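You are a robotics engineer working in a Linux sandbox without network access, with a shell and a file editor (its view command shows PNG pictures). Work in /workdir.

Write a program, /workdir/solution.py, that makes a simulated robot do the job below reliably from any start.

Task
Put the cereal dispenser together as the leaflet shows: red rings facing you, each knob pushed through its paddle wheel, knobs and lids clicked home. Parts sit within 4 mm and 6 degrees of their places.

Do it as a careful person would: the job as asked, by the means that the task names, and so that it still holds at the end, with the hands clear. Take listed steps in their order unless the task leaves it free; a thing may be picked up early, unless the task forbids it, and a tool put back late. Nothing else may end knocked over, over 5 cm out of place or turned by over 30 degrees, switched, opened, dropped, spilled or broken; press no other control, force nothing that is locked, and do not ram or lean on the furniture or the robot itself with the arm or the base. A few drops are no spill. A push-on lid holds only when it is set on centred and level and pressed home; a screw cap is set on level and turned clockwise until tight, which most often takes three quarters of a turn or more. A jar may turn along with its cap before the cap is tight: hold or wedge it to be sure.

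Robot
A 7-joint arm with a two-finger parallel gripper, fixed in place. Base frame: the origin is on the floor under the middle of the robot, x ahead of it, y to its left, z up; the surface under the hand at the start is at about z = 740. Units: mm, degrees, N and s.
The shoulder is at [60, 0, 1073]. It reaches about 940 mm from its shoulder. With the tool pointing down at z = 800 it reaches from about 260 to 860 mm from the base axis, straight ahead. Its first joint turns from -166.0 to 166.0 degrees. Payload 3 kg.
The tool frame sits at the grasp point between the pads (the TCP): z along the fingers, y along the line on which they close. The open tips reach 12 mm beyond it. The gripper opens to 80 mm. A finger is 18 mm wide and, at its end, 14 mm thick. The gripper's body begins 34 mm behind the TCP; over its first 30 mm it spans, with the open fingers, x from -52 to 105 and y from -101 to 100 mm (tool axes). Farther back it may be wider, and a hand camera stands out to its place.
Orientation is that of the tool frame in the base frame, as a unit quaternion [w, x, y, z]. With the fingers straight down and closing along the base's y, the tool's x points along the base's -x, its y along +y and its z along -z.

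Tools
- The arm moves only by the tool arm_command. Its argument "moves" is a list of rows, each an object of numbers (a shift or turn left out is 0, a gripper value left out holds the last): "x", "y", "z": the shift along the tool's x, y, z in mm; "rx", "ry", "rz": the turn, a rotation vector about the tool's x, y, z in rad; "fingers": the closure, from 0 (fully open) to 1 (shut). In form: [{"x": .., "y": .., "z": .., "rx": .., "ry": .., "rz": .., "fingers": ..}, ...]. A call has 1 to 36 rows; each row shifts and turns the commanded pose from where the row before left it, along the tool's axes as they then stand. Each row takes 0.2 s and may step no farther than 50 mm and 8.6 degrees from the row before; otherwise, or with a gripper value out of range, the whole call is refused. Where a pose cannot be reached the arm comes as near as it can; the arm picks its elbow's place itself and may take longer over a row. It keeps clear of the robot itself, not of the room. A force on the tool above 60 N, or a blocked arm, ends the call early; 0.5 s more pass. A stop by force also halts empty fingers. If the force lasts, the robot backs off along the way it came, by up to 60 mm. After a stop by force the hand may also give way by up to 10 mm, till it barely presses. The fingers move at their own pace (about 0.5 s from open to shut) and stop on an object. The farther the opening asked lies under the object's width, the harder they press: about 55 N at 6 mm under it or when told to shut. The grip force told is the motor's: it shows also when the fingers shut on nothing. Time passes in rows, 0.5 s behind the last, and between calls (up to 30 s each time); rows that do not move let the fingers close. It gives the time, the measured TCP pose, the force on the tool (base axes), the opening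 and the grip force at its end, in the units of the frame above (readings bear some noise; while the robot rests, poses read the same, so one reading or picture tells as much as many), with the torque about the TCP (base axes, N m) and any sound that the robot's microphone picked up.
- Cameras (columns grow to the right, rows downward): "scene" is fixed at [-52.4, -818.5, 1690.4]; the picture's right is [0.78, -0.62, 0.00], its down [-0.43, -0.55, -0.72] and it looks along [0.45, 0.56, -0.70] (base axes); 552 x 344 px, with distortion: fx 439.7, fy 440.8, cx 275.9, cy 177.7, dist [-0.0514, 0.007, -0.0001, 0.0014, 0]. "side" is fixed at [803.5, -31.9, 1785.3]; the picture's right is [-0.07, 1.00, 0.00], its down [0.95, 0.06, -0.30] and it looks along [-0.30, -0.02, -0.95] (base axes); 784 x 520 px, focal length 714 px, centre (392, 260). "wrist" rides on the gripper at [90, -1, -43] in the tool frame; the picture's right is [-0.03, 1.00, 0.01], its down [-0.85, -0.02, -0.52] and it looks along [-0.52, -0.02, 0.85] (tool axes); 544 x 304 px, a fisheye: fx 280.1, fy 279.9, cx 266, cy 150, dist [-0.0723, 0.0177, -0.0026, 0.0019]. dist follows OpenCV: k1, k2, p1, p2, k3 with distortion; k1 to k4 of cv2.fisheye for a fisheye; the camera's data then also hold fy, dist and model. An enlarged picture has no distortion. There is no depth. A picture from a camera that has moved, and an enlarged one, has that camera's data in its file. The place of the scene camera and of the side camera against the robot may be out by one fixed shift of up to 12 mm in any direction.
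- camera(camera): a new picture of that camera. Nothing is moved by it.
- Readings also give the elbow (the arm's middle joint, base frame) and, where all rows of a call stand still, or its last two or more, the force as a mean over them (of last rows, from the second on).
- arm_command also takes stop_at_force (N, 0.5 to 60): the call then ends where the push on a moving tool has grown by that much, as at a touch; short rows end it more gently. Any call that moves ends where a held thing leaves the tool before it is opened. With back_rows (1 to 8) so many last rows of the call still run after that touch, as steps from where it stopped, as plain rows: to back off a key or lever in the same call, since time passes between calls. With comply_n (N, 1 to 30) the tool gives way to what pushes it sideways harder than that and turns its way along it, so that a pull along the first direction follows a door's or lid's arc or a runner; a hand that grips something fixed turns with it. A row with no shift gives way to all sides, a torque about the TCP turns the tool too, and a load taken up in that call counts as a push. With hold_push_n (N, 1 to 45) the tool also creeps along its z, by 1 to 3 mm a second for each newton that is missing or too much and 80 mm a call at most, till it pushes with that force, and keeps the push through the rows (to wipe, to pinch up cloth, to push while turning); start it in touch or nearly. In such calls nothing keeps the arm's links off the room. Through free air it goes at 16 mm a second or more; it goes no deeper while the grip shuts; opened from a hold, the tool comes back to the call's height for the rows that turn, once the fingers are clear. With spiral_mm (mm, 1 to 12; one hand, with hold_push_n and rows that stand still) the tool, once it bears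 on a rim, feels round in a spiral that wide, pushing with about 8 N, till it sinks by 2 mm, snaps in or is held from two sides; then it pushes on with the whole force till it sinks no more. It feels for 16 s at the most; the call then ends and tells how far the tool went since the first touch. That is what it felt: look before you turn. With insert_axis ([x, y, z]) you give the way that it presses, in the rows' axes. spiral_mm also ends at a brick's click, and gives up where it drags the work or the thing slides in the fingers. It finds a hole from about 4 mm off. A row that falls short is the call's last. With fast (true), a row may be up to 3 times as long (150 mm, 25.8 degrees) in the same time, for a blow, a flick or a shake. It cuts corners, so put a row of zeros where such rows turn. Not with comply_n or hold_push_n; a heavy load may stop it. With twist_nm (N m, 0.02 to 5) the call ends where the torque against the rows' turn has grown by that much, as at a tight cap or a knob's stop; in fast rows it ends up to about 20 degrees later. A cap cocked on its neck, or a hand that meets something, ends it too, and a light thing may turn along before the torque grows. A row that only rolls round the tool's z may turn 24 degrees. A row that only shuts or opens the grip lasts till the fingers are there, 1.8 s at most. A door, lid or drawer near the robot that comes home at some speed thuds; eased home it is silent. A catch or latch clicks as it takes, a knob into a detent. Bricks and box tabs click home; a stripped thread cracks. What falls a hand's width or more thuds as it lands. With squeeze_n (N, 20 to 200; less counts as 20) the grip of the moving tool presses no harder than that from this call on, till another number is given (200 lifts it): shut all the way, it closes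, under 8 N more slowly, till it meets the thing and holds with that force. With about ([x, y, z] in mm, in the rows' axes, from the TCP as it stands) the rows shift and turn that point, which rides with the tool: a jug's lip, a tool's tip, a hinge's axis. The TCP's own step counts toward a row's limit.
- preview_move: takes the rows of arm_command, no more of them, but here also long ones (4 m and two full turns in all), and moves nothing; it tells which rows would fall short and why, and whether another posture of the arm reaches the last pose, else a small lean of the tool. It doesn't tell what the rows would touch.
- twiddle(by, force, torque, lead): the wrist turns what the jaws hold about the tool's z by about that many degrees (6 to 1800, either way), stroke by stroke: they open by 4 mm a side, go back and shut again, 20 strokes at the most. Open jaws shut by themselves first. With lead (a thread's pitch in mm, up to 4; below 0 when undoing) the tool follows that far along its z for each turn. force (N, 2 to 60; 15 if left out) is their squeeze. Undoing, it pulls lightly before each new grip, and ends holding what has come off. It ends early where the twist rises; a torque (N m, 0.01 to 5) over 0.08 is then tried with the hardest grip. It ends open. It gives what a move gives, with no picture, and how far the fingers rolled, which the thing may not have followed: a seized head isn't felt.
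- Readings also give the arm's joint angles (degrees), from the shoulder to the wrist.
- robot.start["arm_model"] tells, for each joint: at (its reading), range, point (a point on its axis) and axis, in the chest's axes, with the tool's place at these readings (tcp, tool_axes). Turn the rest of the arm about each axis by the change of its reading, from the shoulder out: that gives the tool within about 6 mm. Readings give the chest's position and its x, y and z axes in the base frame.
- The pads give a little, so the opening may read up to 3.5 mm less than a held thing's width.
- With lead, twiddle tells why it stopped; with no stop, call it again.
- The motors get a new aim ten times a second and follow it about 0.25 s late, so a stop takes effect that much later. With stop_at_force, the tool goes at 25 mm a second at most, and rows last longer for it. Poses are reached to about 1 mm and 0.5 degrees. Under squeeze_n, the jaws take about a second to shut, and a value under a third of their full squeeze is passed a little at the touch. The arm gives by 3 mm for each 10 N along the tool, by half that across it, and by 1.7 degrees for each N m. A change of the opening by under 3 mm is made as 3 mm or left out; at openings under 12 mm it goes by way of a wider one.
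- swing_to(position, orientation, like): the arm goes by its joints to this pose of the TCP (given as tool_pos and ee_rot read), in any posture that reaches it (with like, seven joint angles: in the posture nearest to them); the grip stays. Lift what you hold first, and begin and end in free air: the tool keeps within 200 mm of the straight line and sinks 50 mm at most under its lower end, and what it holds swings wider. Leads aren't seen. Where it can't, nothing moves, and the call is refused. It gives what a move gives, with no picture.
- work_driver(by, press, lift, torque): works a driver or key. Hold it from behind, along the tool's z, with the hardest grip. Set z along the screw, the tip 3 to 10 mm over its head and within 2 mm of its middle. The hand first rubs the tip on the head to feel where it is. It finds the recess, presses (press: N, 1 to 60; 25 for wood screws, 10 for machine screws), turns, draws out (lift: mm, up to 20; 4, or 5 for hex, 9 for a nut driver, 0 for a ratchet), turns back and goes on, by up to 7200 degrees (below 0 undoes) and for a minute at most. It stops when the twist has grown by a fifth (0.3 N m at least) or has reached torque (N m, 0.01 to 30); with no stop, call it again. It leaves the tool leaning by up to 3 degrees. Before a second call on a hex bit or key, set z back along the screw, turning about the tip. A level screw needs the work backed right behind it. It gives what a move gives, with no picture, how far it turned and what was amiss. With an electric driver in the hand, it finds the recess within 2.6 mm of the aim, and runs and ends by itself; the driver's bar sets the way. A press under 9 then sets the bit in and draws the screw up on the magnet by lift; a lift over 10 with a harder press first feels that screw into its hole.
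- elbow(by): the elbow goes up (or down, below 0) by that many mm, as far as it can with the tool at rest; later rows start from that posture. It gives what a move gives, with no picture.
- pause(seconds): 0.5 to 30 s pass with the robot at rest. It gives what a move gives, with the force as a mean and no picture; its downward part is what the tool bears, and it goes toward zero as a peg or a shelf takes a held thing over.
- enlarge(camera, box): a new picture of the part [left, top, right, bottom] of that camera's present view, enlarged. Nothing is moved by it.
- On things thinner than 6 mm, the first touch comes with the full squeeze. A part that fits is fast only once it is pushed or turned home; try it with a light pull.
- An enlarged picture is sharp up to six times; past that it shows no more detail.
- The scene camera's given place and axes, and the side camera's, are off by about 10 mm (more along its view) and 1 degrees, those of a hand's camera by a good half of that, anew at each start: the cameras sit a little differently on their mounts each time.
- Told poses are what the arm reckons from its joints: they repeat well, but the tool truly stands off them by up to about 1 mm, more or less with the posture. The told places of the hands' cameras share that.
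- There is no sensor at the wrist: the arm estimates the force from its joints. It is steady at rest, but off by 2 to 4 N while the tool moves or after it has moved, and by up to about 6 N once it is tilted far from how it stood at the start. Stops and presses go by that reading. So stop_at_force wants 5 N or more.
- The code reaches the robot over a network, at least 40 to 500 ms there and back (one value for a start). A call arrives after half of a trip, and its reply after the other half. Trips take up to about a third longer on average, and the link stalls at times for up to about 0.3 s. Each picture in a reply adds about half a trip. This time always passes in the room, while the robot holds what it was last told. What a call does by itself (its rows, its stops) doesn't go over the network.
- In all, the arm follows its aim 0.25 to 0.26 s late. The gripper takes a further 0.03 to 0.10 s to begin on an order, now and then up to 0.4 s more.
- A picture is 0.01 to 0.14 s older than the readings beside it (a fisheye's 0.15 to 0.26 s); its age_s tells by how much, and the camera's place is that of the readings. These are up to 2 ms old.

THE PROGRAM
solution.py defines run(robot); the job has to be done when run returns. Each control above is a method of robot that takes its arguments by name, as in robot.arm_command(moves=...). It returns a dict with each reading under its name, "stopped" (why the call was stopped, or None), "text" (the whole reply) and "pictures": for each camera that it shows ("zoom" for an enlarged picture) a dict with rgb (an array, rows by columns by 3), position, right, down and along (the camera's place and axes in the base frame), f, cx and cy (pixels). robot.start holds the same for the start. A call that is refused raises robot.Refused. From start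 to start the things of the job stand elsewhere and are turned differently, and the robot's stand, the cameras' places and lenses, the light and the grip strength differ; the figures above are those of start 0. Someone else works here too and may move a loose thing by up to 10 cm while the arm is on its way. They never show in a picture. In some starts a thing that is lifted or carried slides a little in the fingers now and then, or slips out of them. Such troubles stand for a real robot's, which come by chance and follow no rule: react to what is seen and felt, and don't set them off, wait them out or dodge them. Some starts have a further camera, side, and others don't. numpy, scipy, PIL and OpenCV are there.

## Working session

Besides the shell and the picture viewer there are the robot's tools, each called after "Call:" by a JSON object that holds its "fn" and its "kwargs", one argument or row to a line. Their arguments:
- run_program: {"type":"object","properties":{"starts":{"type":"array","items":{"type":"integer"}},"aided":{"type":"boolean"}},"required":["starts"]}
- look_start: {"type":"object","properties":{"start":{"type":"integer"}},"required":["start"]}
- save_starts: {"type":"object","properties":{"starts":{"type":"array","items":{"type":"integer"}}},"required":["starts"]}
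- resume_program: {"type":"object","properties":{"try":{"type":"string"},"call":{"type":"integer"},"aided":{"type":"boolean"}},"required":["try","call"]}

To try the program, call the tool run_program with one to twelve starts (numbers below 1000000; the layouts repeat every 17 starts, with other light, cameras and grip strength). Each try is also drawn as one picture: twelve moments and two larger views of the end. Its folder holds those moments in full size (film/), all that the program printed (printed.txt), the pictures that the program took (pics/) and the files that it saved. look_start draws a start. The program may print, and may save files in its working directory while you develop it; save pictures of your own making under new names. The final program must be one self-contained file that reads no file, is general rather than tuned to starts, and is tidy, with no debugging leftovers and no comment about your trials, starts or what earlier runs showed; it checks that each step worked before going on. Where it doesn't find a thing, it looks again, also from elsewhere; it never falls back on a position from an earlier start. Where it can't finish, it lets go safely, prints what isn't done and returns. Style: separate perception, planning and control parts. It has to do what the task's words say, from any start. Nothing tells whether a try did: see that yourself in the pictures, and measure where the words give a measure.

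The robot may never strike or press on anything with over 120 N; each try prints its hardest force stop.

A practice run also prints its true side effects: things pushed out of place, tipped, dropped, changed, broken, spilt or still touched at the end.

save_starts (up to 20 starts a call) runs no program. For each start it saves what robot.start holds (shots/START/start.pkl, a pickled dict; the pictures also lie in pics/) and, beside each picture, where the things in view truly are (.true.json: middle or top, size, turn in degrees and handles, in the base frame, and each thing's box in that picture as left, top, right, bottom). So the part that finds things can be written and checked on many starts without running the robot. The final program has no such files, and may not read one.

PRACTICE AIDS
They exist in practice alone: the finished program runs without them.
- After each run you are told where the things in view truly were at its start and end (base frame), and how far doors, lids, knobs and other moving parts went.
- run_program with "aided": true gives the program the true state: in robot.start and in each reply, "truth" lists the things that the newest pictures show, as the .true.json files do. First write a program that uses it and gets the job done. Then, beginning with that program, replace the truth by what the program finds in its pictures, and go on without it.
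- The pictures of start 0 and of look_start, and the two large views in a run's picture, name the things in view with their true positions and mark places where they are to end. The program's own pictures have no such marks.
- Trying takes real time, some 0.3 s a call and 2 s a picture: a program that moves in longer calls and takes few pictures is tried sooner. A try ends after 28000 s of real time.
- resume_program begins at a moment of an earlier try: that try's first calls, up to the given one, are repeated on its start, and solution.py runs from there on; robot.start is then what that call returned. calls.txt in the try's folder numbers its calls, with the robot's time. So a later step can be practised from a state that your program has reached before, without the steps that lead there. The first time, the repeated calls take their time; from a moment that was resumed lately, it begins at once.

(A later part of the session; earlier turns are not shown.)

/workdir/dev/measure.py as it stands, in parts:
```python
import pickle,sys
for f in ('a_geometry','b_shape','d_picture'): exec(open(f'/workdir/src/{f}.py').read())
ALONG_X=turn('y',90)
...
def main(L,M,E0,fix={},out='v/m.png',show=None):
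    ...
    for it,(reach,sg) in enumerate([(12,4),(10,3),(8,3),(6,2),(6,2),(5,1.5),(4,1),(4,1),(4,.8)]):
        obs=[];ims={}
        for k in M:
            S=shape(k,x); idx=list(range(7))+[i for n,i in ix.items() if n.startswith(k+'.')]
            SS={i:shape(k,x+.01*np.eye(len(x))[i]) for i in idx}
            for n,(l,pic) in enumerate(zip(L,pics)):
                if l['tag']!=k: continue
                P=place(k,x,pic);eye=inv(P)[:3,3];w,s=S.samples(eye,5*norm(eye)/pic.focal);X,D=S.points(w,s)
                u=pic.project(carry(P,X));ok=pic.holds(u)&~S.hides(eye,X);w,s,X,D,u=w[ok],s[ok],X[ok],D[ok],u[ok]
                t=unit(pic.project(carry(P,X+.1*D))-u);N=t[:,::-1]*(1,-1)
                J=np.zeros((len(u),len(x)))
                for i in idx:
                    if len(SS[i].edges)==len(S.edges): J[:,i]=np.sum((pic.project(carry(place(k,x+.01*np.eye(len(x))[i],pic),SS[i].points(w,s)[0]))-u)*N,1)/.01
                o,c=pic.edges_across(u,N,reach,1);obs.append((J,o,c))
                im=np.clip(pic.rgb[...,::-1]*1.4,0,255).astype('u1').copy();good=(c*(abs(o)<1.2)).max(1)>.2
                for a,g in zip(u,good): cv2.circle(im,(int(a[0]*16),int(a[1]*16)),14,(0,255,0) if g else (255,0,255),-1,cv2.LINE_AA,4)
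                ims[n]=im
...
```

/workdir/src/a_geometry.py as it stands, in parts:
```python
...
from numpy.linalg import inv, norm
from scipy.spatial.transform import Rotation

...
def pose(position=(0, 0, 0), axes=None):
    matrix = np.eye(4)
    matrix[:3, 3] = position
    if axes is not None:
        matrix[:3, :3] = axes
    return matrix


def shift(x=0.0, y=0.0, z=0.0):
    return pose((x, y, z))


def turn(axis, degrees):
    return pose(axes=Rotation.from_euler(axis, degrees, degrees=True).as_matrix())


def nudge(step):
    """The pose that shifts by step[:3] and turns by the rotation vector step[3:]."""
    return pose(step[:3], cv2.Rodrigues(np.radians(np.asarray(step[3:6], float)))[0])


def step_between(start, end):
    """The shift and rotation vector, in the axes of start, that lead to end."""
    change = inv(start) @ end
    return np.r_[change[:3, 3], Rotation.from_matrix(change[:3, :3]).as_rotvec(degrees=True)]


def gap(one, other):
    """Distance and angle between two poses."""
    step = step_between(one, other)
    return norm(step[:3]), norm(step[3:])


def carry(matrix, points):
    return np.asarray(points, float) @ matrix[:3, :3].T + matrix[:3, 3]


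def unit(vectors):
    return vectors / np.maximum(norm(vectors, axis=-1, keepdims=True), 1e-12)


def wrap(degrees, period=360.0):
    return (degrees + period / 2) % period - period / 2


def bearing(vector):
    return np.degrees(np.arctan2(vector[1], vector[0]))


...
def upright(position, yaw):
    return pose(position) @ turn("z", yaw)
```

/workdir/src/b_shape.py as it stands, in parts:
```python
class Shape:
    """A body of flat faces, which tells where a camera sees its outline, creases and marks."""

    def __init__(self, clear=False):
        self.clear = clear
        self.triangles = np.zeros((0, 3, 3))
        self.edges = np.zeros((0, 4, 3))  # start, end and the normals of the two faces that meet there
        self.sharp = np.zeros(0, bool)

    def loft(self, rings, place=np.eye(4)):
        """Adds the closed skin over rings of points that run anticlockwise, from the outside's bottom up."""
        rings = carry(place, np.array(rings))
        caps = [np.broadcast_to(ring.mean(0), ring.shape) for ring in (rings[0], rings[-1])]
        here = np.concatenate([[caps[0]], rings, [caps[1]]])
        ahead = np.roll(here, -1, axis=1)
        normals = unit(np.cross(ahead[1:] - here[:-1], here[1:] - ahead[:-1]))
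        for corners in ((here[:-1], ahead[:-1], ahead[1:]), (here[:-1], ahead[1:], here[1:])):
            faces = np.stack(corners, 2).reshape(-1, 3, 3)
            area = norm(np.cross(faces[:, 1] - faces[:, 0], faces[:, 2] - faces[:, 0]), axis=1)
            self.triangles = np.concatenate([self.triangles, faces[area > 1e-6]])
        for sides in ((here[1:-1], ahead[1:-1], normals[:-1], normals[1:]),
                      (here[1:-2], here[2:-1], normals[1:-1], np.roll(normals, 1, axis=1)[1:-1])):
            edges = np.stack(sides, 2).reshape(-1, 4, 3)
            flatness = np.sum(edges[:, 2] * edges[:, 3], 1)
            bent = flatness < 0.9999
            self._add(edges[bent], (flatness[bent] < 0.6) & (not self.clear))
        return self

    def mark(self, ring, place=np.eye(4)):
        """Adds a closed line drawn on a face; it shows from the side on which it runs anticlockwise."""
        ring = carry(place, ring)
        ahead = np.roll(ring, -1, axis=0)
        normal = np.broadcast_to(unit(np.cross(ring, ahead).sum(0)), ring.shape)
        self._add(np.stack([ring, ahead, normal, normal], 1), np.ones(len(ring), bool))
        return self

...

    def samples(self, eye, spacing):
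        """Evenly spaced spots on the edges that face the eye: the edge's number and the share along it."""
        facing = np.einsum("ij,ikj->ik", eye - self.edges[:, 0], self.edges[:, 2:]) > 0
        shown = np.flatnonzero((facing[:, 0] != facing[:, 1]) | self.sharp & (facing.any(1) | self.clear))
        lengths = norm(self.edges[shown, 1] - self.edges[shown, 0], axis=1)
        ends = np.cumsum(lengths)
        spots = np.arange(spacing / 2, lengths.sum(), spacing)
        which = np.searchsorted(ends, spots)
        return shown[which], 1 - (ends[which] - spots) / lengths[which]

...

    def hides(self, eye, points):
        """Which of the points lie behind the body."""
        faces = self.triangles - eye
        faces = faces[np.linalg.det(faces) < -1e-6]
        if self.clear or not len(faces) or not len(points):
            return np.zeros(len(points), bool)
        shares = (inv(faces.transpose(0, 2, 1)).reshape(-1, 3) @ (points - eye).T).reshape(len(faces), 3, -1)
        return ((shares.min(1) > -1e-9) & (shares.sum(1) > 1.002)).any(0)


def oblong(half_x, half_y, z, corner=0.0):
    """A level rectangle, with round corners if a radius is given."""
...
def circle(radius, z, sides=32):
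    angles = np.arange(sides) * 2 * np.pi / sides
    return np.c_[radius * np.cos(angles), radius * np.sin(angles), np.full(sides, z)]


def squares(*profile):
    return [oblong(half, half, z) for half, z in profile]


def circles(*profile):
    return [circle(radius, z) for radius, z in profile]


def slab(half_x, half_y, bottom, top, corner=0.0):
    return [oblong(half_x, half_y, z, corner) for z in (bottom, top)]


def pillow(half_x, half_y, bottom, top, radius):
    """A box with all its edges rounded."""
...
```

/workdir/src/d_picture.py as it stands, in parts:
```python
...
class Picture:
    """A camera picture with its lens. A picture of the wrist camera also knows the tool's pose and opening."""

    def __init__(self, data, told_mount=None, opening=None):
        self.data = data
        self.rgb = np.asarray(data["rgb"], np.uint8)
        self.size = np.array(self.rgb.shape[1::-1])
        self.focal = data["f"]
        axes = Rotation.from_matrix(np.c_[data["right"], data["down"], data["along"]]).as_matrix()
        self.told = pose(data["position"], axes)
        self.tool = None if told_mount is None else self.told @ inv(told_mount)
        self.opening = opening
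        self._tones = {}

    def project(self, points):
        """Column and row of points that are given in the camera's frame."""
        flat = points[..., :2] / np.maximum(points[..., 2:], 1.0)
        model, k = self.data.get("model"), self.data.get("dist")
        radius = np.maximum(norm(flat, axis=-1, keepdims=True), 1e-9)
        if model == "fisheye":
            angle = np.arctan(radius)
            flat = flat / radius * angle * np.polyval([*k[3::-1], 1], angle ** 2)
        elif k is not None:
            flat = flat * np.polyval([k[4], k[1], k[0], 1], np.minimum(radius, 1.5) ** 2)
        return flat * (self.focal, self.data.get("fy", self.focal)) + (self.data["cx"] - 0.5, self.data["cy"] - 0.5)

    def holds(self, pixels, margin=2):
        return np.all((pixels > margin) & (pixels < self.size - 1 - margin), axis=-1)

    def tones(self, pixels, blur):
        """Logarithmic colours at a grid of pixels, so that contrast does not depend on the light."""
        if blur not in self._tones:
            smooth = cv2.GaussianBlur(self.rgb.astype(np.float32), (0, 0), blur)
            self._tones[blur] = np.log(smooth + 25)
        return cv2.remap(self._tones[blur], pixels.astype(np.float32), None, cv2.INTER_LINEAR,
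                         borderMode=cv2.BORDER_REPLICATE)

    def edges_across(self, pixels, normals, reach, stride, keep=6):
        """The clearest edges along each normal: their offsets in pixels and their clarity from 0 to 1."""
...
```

View /workdir/v/m.png

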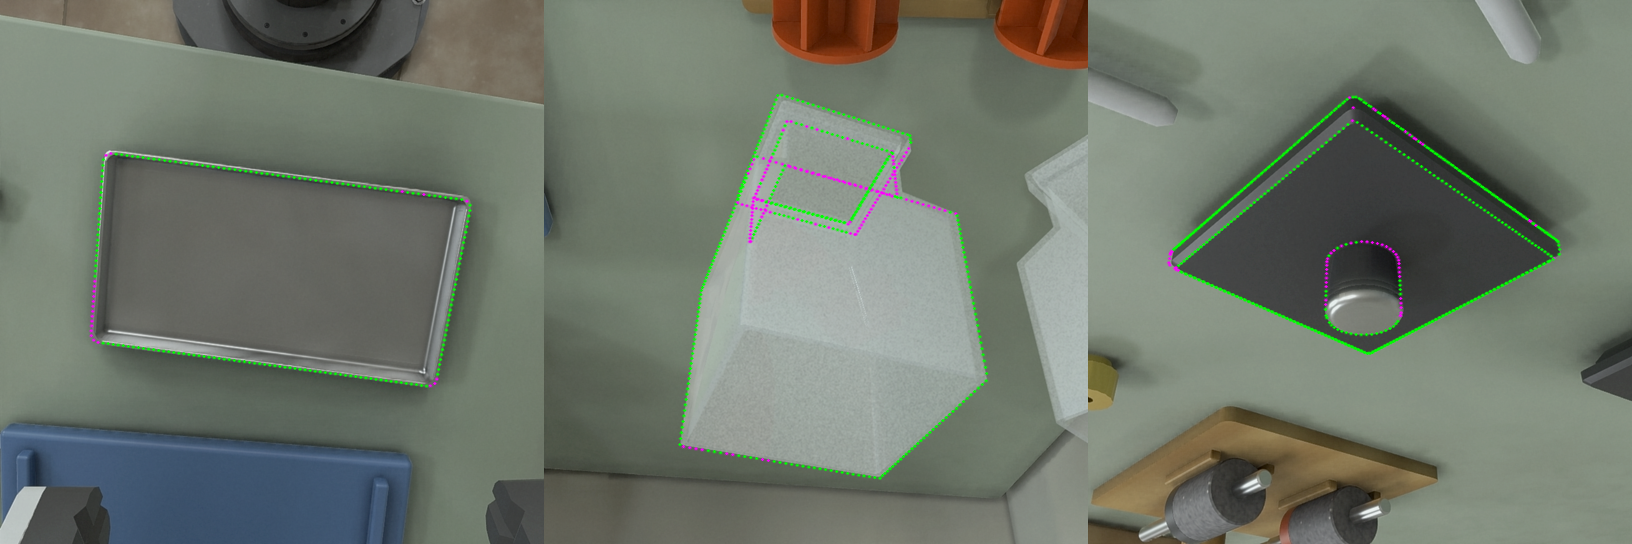

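```bash
cd /workdir; cp src/b_shape.py dev/b_shape_measure.py; sed -i "s#for f in ('a_geometry','b_shape','d_picture'): exec(open(f'/workdir/src/{f}.py').read())#for f in ('src/a_geometry','dev/b_shape_measure','src/d_picture'): exec(open(f'/workdir/{f}.py').read())#" dev/measure.py
python3 - <<'E'
s=open('src/b_shape.py').read()
s=s.replace('''    def __init__(self, clear=False):
        self.clear = clear
''','''    def __init__(self):
''')
s=s.replace("def loft(self, rings, place=np.eye(4)):","def loft(self, rings, place=np.eye(4), creases=True):")
s=s.replace("(flatness[bent] < 0.6) & (not self.clear))","(flatness[bent] < 0.6) & creases)")
a=s.index("    def samples(");b=s.index("    def hides(")
s=s[:a]+'''    def outline(self, eye, spacing):
        """Evenly spaced points on the edges that the eye sees, and the edges' directions there."""
        facing = np.einsum("ij,ikj->ik", eye - self.edges[:, 0], self.edges[:, 2:]) > 0
        shown = self.edges[(facing[:, 0] != facing[:, 1]) | self.sharp & facing.any(1)]
        spans = shown[:, 1] - shown[:, 0]
        ends = np.cumsum(norm(spans, axis=1))
        spots = np.arange(spacing / 2, ends[-1] if len(ends) else 0, spacing)
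        which = np.searchsorted(ends, spots)
        directions = unit(spans[which])
        points = shown[which, 1] - (ends[which] - spots)[:, None] * directions
        seen = ~self.hides(eye, points)
        return points[seen], directions[seen]

'''+s[b:]
s=s.replace("if self.clear or not len(faces)","if not len(faces)")
open('src/b_shape.py','w').write(s)

s=open('src/d_picture.py').read()
s=s.replace('''    """A camera picture with its lens. A picture of the wrist camera also knows the tool's pose and opening."""

    def __init__(self, data, told_mount=None, opening=None):''','''    """A picture of the wrist camera. An enlarged one counts only as far as it lies within a whole one."""

    def __init__(self, data, opening=80.0, whole=None):''')
s=s.replace('''        self.tool = None if told_mount is None else self.told @ inv(told_mount)
''','''        self.whole = whole
''')
a=s.index("        model, k =");b=s.index("        return flat * (self.focal")
s=s[:a]+'''        if self.data.get("model") == "fisheye":
            radius = np.maximum(norm(flat, axis=-1, keepdims=True), 1e-9)
            angle = np.arctan(radius)
            flat = flat / radius * angle * np.polyval([*self.data["dist"][3::-1], 1], angle ** 2)
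'''+s[b:]
a=s.index("    def holds(");b=s.index("    def tones(")
s=s[:a]+'''    def shows(self, points):
        """Which of the points, given in the camera's frame, fall within the picture."""
        pixels = self.project(points)
        inside = np.all((pixels > 2) & (pixels < self.size - 3), axis=-1)
        inside &= points[..., 2] > 0.55 * norm(points, axis=-1)
        return inside if self.whole is None else inside & self.whole.shows(points)

'''+s[b:]
open('src/d_picture.py','w').write(s)
s=open('dev/measure.py').read().replace("pic.holds(u)","pic.shows(carry(P,X))");open('dev/measure.py','w').write(s)
E
cat > src/c_parts.py <<'E'
# ======================================================================================================
# The parts, at the kit's nominal size. In each part's frame z is up and x points to the dispenser's back.
# ======================================================================================================

ALONG_X = turn("y", 90)
RING = shift(z=47) @ turn("y", -90)
BRIGHT, DARK, RED, BLUE = (0.33, 0.33, 0.33), (-0.33, -0.33, -0.33), (1, -1, 0), (-1, 0, 1)


def stand_shape():
    shape = Shape().loft(pillow(77.5, 125, 0, 16, 5.5)).loft(slab(50, 96, 103, 115, 8.3), shift(18.6))
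    shape.loft(slab(10, 44.5, 16, 103, 2.5), shift(56.5), creases=False)
    for side in (-1, 1):
        shape.loft(pillow(55, 4, 14, 25, 2), shift(-10.5, side * 105.5))
        shape.mark(oblong(18.45, 18.45, 115), shift(2.55, side * 56))
    return shape


def tray_shape():
    profile = ((1, 0), (0, 1.5), (0, 17), (0.8, 18))
    return Shape().loft([oblong(55 - inset, 100 - inset, z, 4.5) for inset, z in profile], creases=False)


def chute_shape():
    shape = Shape().loft(squares((28, 20), (28, 60))).mark(oblong(23.9, 23.9, 60))
    return shape.loft(squares((16, 0), (18, 2), (18, 20)), creases=False)


def wheel_shape():
    shape = Shape().loft(circles((21, -20), (21, 20)), ALONG_X)
    shape.edges, shape.sharp = shape.edges[:0], shape.sharp[:0]  # the paddles stand at any angle: they only hide
    for end in (ALONG_X, inv(ALONG_X)):
        shape.loft(circles((22.45, 20), (22.45, 23)), end).mark(circle(6.4, 23), end)
    return shape


def knob_shape():
    shaft = circles((6, 10.7), (6, 19.1), (3.95, 19.1), (3.95, 65.9), (1.9, 69.5))
    return Shape().loft(pillow(10.75, 20.75, -7.8, 7.8, 3.75)).loft(shaft, ALONG_X)


def hopper_shape():
    profile = squares((32.2, 0), (32.2, 7.5), (26.5, 7.5), (26.5, 38.5), (42.8, 58), (42.8, 135.4))
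    return Shape().loft(profile, creases=False)


def lid_shape():
    plate = [oblong(half, half, z, 2) for half, z in ((44, 8), (44, 11.8), (41.9, 14))]
    shape = Shape().loft(plate, creases=False).loft(squares((37, 0), (39.5, 2.5), (39.5, 8)), creases=False)
    return shape.loft(circles((11.2, 14), (11.2, 32), (10.6, 33.4), (9.2, 34)), creases=False)


def finger_shape():
    """The pad and the tip of the finger on the tool's +y side, with the gripping face at y = 0."""
    return Shape().loft(slab(8.75, 5, -6.2, 9.1), shift(y=5))


@dataclass(eq=False)
class Kind:
    name: str
    shape: Shape
    boxes: list  # lowest and highest corner of each box that the part fills
    symmetry: int  # it looks the same after this turn about z
    resting: float  # the height of its origin over the table before it is used
    seat: tuple  # its origin in the stand's frame when assembled, on the left side
    tint: tuple  # weights of red, green and blue in which it stands out from the table; None for a mirror
    plan_height: float  # the height of its plan over the table
    plan: list  # rectangles that make up its plan: middle along x, half sizes, and 1 or -1 for a hole


STAND = Kind("stand", stand_shape(),
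             [((-78, -125, 0), (78, 125, 16)), ((46, -45, 16), (67, 45, 103)), ((-32, -96, 103), (69, 96, 115)),
              ((-66, -110, 16), (45, -101, 25)), ((-66, 101, 16), (45, 110, 25))],
             360, 0, (0, 0, 0), BLUE, 9, [(0, 77, 124, 1)])
TRAY = Kind("crumb tray", tray_shape(), [((-55, -100, 0), (55, 100, 18))],
            180, 0, (-10, 0, 16), None, 16, [(0, 54, 99, 1)])
CHUTE = Kind("chute", chute_shape(), [((-28, -28, 20), (28, 28, 60)), ((-18, -18, 0), (18, 18, 20))],
             90, 0, (2.55, 56, 95), BRIGHT, 60, [(0, 28.5, 28.5, 1), (0, 23.5, 23.5, -1)])
WHEEL = Kind("paddle wheel", wheel_shape(), [((-23, -22.5, -22.5), (23, 22.5, 22.5))],
             180, 30, (2.55, 56, 142), RED, 33, [(0, 24, 23, 1)])
KNOB = Kind("wing knob", knob_shape(), [((-11, -21, -8), (11, 21, 8)), ((11, -5, -5), (70, 5, 5))],
            360, 8, (-44.6, 56, 142), DARK, 8, [(0, 11.5, 21.5, 1), (41, 29, 4, -1)])
HOPPER = Kind("hopper", hopper_shape(), [((-43, -43, 45), (43, 43, 135)), ((-32, -32, 0), (32, 32, 45))],
              90, 0, (2.55, 56, 149), BRIGHT, 135, [(0, 43, 43, 1)])
LID = Kind("lid", lid_shape(), [((-44, -44, 0), (44, 44, 14)), ((-11, -11, 14), (11, 11, 34))],
           90, 0, (2.55, 56, 276), DARK, 10, [(0, 44, 44, 1)])
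KINDS = (STAND, TRAY, CHUTE, WHEEL, KNOB, HOPPER, LID)

FINGER = finger_shape()
FINGER_BULK = Shape().loft(slab(10, 8, -6, 10.5), shift(y=7.5)).loft(slab(12, 11, -40, -5), shift(y=18))


@dataclass(eq=False)
class Part:
    kind: Kind
    pose: np.ndarray
    side: int = None  # 1 or -1 once it sits on the left or right of the dispenser


class Scene:
    """What is known of the work: the table's height, the kit's size and where its parts are."""

    def __init__(self):
        self.table = 740.0
        self.scale = 1.0
        self.parts = []
        self.held = None
        self.in_hand = None  # the held part's pose in the tool's frame

    def sized(self, matrix):
        return matrix @ np.diag([self.scale] * 3 + [1])


E
cat > src/e_fit.py <<'E'
@dataclass
class Sight:
    """A shape in a picture; place(values) gives its pose in the camera's frame for the values being fitted."""
    picture: Picture
    shape: Shape
    place: object
    blockers: list  # other shapes, each with its pose in the camera's frame

    def visible(self, values, spacing):
        place = self.place(values)
        points, directions = self.shape.outline(inv(place)[:3, 3], spacing)
        seen = self.picture.shows(carry(place, points))
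        for shape, its_place in self.blockers:
            back = inv(its_place)
            seen[seen] = ~shape.hides(back[:3, 3], carry(back @ place, points[seen]))
        return points[seen], directions[seen]

    def measure(self, values, spread, share):
        """Searches for edges across the outline, as far as that share of the spread can move it.

        Gives, in strides of the search: each point's motion per unit of spread, and its edges with their clarity.
        """
        place, project = self.place(values), self.picture.project
        corners = self.shape.triangles.reshape(-1, 3)
        pixel = norm(carry(place, corners.mean(0))) / self.picture.focal
        points, directions = self.visible(values, max(3 * pixel, np.ptp(corners, axis=0).max() / 70))
        if len(points) < 8:
            return None
        pixels = project(carry(place, points))
        normals = unit(project(carry(place, points + 0.1 * directions)) - pixels)[:, ::-1] * (1, -1)
        moved = [project(carry(self.place(values + step), points)) - pixels for step in np.diag(spread) / 100]
        motion = 100 * np.einsum("kij,ij->ik", np.array(moved), normals)
        reach = 2.2 * share * np.percentile(norm(motion, axis=1), 80)
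        stride = round(max(1.0, 0.22 / pixel, reach / 16), 1)
        offsets, clarity = self.picture.edges_across(pixels, normals, reach, stride)
        return motion / stride, offsets / stride, clarity


@dataclass
class Fit:
    values: np.ndarray
    support: float  # the mean clarity of the edges that lie on the fitted outline
    count: int


def agreement(offsets, clarity, predicted, width):
    return (clarity * np.exp(-0.5 * ((offsets - predicted[..., None]) / width) ** 2)).max(-1)


def settle(motion, offsets, clarity, step, so_far, widths):
    """Least squares that weighs each edge by how well it already agrees; values are in units of the spread."""
    for width in widths:
        misses = offsets - (motion @ step)[:, None]
        weights = clarity * np.exp(-0.5 * (misses / width) ** 2)
        weights /= (weights.sum(1, keepdims=True) + 0.15) * 6 * width ** 2
        stiffness = motion.T @ (motion * weights.sum(1)[:, None]) + np.eye(len(step))
        step = step + np.linalg.solve(stiffness, motion.T @ (weights * misses).sum(1) - so_far - step)
    return step


def likely_steps(motion, offsets, clarity, share):
    """Out of many trial steps, the few that put most of the outline on edges."""
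    thin = slice(None, None, max(1, len(motion) // 250))
    motion, offsets, clarity = motion[thin], offsets[thin], clarity[thin]
    trials = share * np.random.default_rng(0).standard_normal((3000, motion.shape[1]))
    table = agreement(offsets, clarity, np.arange(-25.0, 26)[:, None], 1.8)
    cells = np.clip(np.rint(trials @ motion.T).astype(int) + 25, 0, 50)
    return trials[np.argsort(-np.take_along_axis(table, cells, 0).mean(1))[:8]]


def fit(sights, spread):
    """The values, each expected within its spread of zero, that lay the shapes on the pictures' edges."""
    spread = np.asarray(spread, float)
    so_far = np.zeros(len(spread))
    for share in (1.0, 0.3, 0.08, 0.0):
        measured = [found for sight in sights if (found := sight.measure(so_far * spread, spread, share))]
        if not measured:
            return Fit(0 * spread, 0.0, 0)
        motion, offsets, clarity = map(np.concatenate, zip(*measured))
        starts = [0 * spread, *(likely_steps(motion, offsets, clarity, share) if share > 0.1 else [])]
        steps = [settle(motion, offsets, clarity, start, so_far, (2.2, 1.8, 1.5, 1.2, 1, 1, 1)) for start in starts]
        supports = [agreement(offsets, clarity, motion @ step, 1.2).mean() for step in steps]
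        best = np.argmax([support - 0.002 * norm(so_far + step) ** 2 for support, step in zip(supports, steps)])
        so_far = so_far + steps[best]
    return Fit(so_far * spread, supports[best], len(motion))


E
cat > src/h_kinematics.py <<'E'
# ======================================================================================================
# Planning
# ======================================================================================================

def hand(position, yaw=0.0, pitch=0.0):
    """A tool pose with the fingers down. The camera trails the heading yaw; pitch swings the tips ahead."""
    return upright(position, yaw) @ turn("y", 180 - pitch)


class Kinematics:
    """The arm's joints: where they put the tool, and a posture with the elbow up for a pose."""

    def __init__(self, reading):
        model = reading["arm_model"]
        chest = pose(reading["chest position"], np.transpose(reading["chest axes"]))
        self.zero = np.array(model["at"])
        self.points = carry(chest, model["point"])
        self.axes = unit(np.array(model["axis"]) @ chest[:3, :3].T)
        self.tool = chest @ pose(model["tcp"], np.transpose(model["tool_axes"]))
        self.low, self.high = np.transpose(model["range"]) + np.array([[5], [-5]])
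        self.low[3] = 36  # short of the stretched elbow

    def forward(self, joints):
        """The tool's pose, and a point and the direction of each joint's axis."""
        link, points, axes = np.eye(4), [], []
        for point, axis, angle in zip(self.points, self.axes, joints - self.zero):
            points.append(carry(link, point))
            axes.append(link[:3, :3] @ axis)
            spin = cv2.Rodrigues(axis * np.radians(angle))[0]
            link = link @ pose(point - spin @ point, spin)
        return link @ self.tool, np.array(points), np.array(axes)

    def posture(self, target):
        """Joint angles that reach the pose, or None."""
        azimuth = bearing(target[:3, 3] - self.points[0])
        middle = (self.low[6] + self.high[6]) / 2
        roll = middle + wrap(azimuth - bearing(target[:3, 1]) + 90 - middle)
        easy = np.clip([azimuth, 10, 0, 115, 0, 55, roll], self.low + 1, self.high - 1)
        pull = np.array([0.002, 0.002, 0.03, 0.002, 0.01, 0.002, 0.002])

        def misses(joints):
            tool = self.forward(joints)[0]
            twist = cv2.Rodrigues(tool[:3, :3] @ target[:3, :3].T)[0].ravel()
            return np.r_[tool[:3, 3] - target[:3, 3], 200 * twist, pull * (joints - easy)]

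        def slopes(joints):
            tool, points, axes = self.forward(joints)
            return np.r_[np.radians(np.c_[np.cross(axes, tool[:3, 3] - points), 200 * axes].T), np.diag(pull)]

        best = least_squares(misses, easy, slopes, (self.low, self.high), ftol=1e-3, max_nfev=60)
        return best.x if norm(best.fun[:6]) < 1.0 else None

    def forearm(self, joints):
        """Balls that cover the forearm and the wrist: their middles and radii."""
        _, points, axes = self.forward(joints)
        wrist, along, across = points[5], axes[4], axes[5]
        last = points[6] + axes[6] * ((wrist - points[6]) @ axes[6])
        middles = [wrist, wrist + 78 * across, wrist + 80 * across - 75 * along, wrist + 45 * across - 150 * along,
                   wrist - 230 * along, last - 35 * axes[6], last + 25 * axes[6], last + 70 * axes[6]]
        return np.array(middles), np.array([55, 55, 45, 55, 60, 52, 52, 48])


E
sed -i 's/^from scipy.spatial.transform/from scipy.optimize import least_squares\nfrom scipy.spatial.transform/' src/a_geometry.py
cat > src/k_arm.py <<'E'
# ======================================================================================================
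# Control
# ======================================================================================================

class Setback(Exception):
    """A step did not go as planned."""


class Arm:
    """Moves the tool to poses in the base frame. It tracks the commanded pose, from which rows are counted."""

    def __init__(self, robot):
        self.robot = robot
        self.clicks = 0
        self._note(robot.start)
        self.aim = self.pose.copy()

    def _note(self, reply):
        axes = Rotation.from_quat(np.roll(reply["ee_rot"], -1)).as_matrix()
        self.pose = pose(reply["tool_pos"], axes)
        self.joints = np.array(reply["joint angles"])
        self.force = np.array(reply["contact_force"])
        self.opening = reply["width"]
        self.clicks += "click" in reply["text"]
        self.rested = False
        return not reply["stopped"]

    def _rows(self, target, pace):
        step = step_between(self.aim, target)
        count = max(1, int(np.ceil(max(norm(step[:3]) / pace, norm(step[3:]) / min(8.0, pace)))))
        rows = []
        for done in range(count):
            way = nudge(step * done / count)[:3, :3].T @ step[:3]
            rows.append(dict(zip(("x", "y", "z", "rx", "ry", "rz"), (np.r_[way, np.radians(step[3:])] / count).tolist())))
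        return rows

    def move(self, target, pace=30.0, **options):
        """Goes straight to the pose, by pace mm a row. Tells whether it got there without being stopped."""
        rows = self._rows(target, pace)
        arrived = all(self._note(self.robot.arm_command(moves=rows[first:first + 36], **options))
                      for first in range(0, len(rows), 36))
        distance, angle = gap(self.pose, target)
        on_course = arrived and distance < 3 + 0.35 * norm(self.force) and angle < 5
        self.aim = target.copy() if on_course and "comply_n" not in options else self.pose.copy()
        return arrived and distance < 15

    def swing(self, target, joints):
        """Goes to the pose by the joints, into the given posture."""
        quaternion = np.roll(Rotation.from_matrix(target[:3, :3]).as_quat(), 1)
        arrived = self._note(self.robot.swing_to(position=target[:3, 3].tolist(), orientation=quaternion.tolist(),
                                                 like=joints.tolist()))
        self.aim = target.copy() if arrived else self.pose.copy()
        return arrived

    def set_fingers(self, opening, **options):
        closure = float(np.clip(1 - opening / 80, 0, 1))
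        self._note(self.robot.arm_command(moves=[{"fingers": closure}], **options))

    def rest(self):
        """Lets the arm settle, so that pictures and forces are those of the pose that it tells."""
        if not self.rested:
            self._note(self.robot.pause(seconds=0.5))
            self.rested = True


E
cat > dev/t_survey.py <<'E'
import pickle
def run(robot):
    arm=Arm(robot); kin=Kinematics(robot.start); whole=Picture(robot.start['pictures']['wrist']); mount=inv(arm.pose)@whole.told
    log=[]
    def snap(tag,box=None):
        arm.rest()
        r=robot.enlarge(camera='wrist',box=box) if box else robot.camera(camera='wrist')
        log.append(dict(tag=tag,pic=list(r['pictures'].values())[0],T=arm.pose.copy(),w=arm.opening,truth=r.get('truth')))
    tilt=np.degrees(np.arctan2(-mount[0,2],mount[2,2]))
    def go(eye,yaw,off):
        T=hand((0,0,0),yaw,off-tilt);T[:3,3]=np.array(eye)-T[:3,:3]@mount[:3,3];q=kin.posture(T)
        if q is None: print('no ik',eye,yaw,off);return False
        arm.swing(T,q);print(q.round(),(arm.joints-q).round());return True
    def polar(r,a,z): return np.array([r*np.cos(np.radians(a)),r*np.sin(np.radians(a)),z])
    arm.move(shift(z=1150-arm.pose[2,3])@arm.pose,45)
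    for a,w in ((-25,10),(5,50),(35,30)):
        go(polar(350,a,1200),a,18);arm.set_fingers(w);snap('fingers',[int(266-65-w*1.5),215,int(266+65+w*1.5),304]);arm.set_fingers(80);snap('survey')
    st=[t for t in robot.start['truth'] if t['name']=='dispenser stand'][0]['centre'];az=bearing(st);r=min(norm(st[:2])+20,680)
    for a in (24,0,-24):
        if go(polar(r,az+a,1150),az+a,12): snap('survey')
    for yaw,off,d in ((-55,40,300),(0,42,360),(75,30,290),(170,22,300)):
        if go(np.array(st)+polar(-d*np.sin(np.radians(off)),az+yaw,d*np.cos(np.radians(off))),az+yaw,off): snap('stand',[121,5,411,295])
    pickle.dump(dict(log=log,truth=robot.start['truth'],whole=robot.start['pictures']['wrist']),open('log.pkl','wb'))
E
cat src/[a-k]*.py dev/t_survey.py > solution.py; python3 -c "
import solution as S,pickle,time,numpy as np
k=S.Kinematics(pickle.load(open('shots/0/start.pkl','rb')))
for p,y,pi in [((500,0,900),0,0),((317,-316,752),178,0),((860,370,870),2,35),((860,370,870),2,50),((860,370,870),182,-50),((850,0,800),0,0),((300,0,760),0,0)]:
    t=time.time();q=k.posture(S.hand(p,y,pi));print(None if q is None else q.round(),time.time()-t)
"
```

```text
[  0.  -1.  -0. 149.   0.  32.  -0.] 0.005800485610961914
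[-39.  23.  -7. 151.  23.   7. 114.] 0.009154081344604492
[ 28.  68.  -3.  51. -22.  31.  41.] 0.01110696792602539
[ 28.  66.  -8.  58. -52.  16.  72.] 0.018372058868408203
[  29.   66.   -8.   58.  -52.   16. -108.] 0.019786596298217773
[ 0. 68.  0. 50.  0. 62. -0.] 0.004950523376464844
[ 25.  17.  -4. 164. 108.   1. -87.] 0.015516281127929688
```

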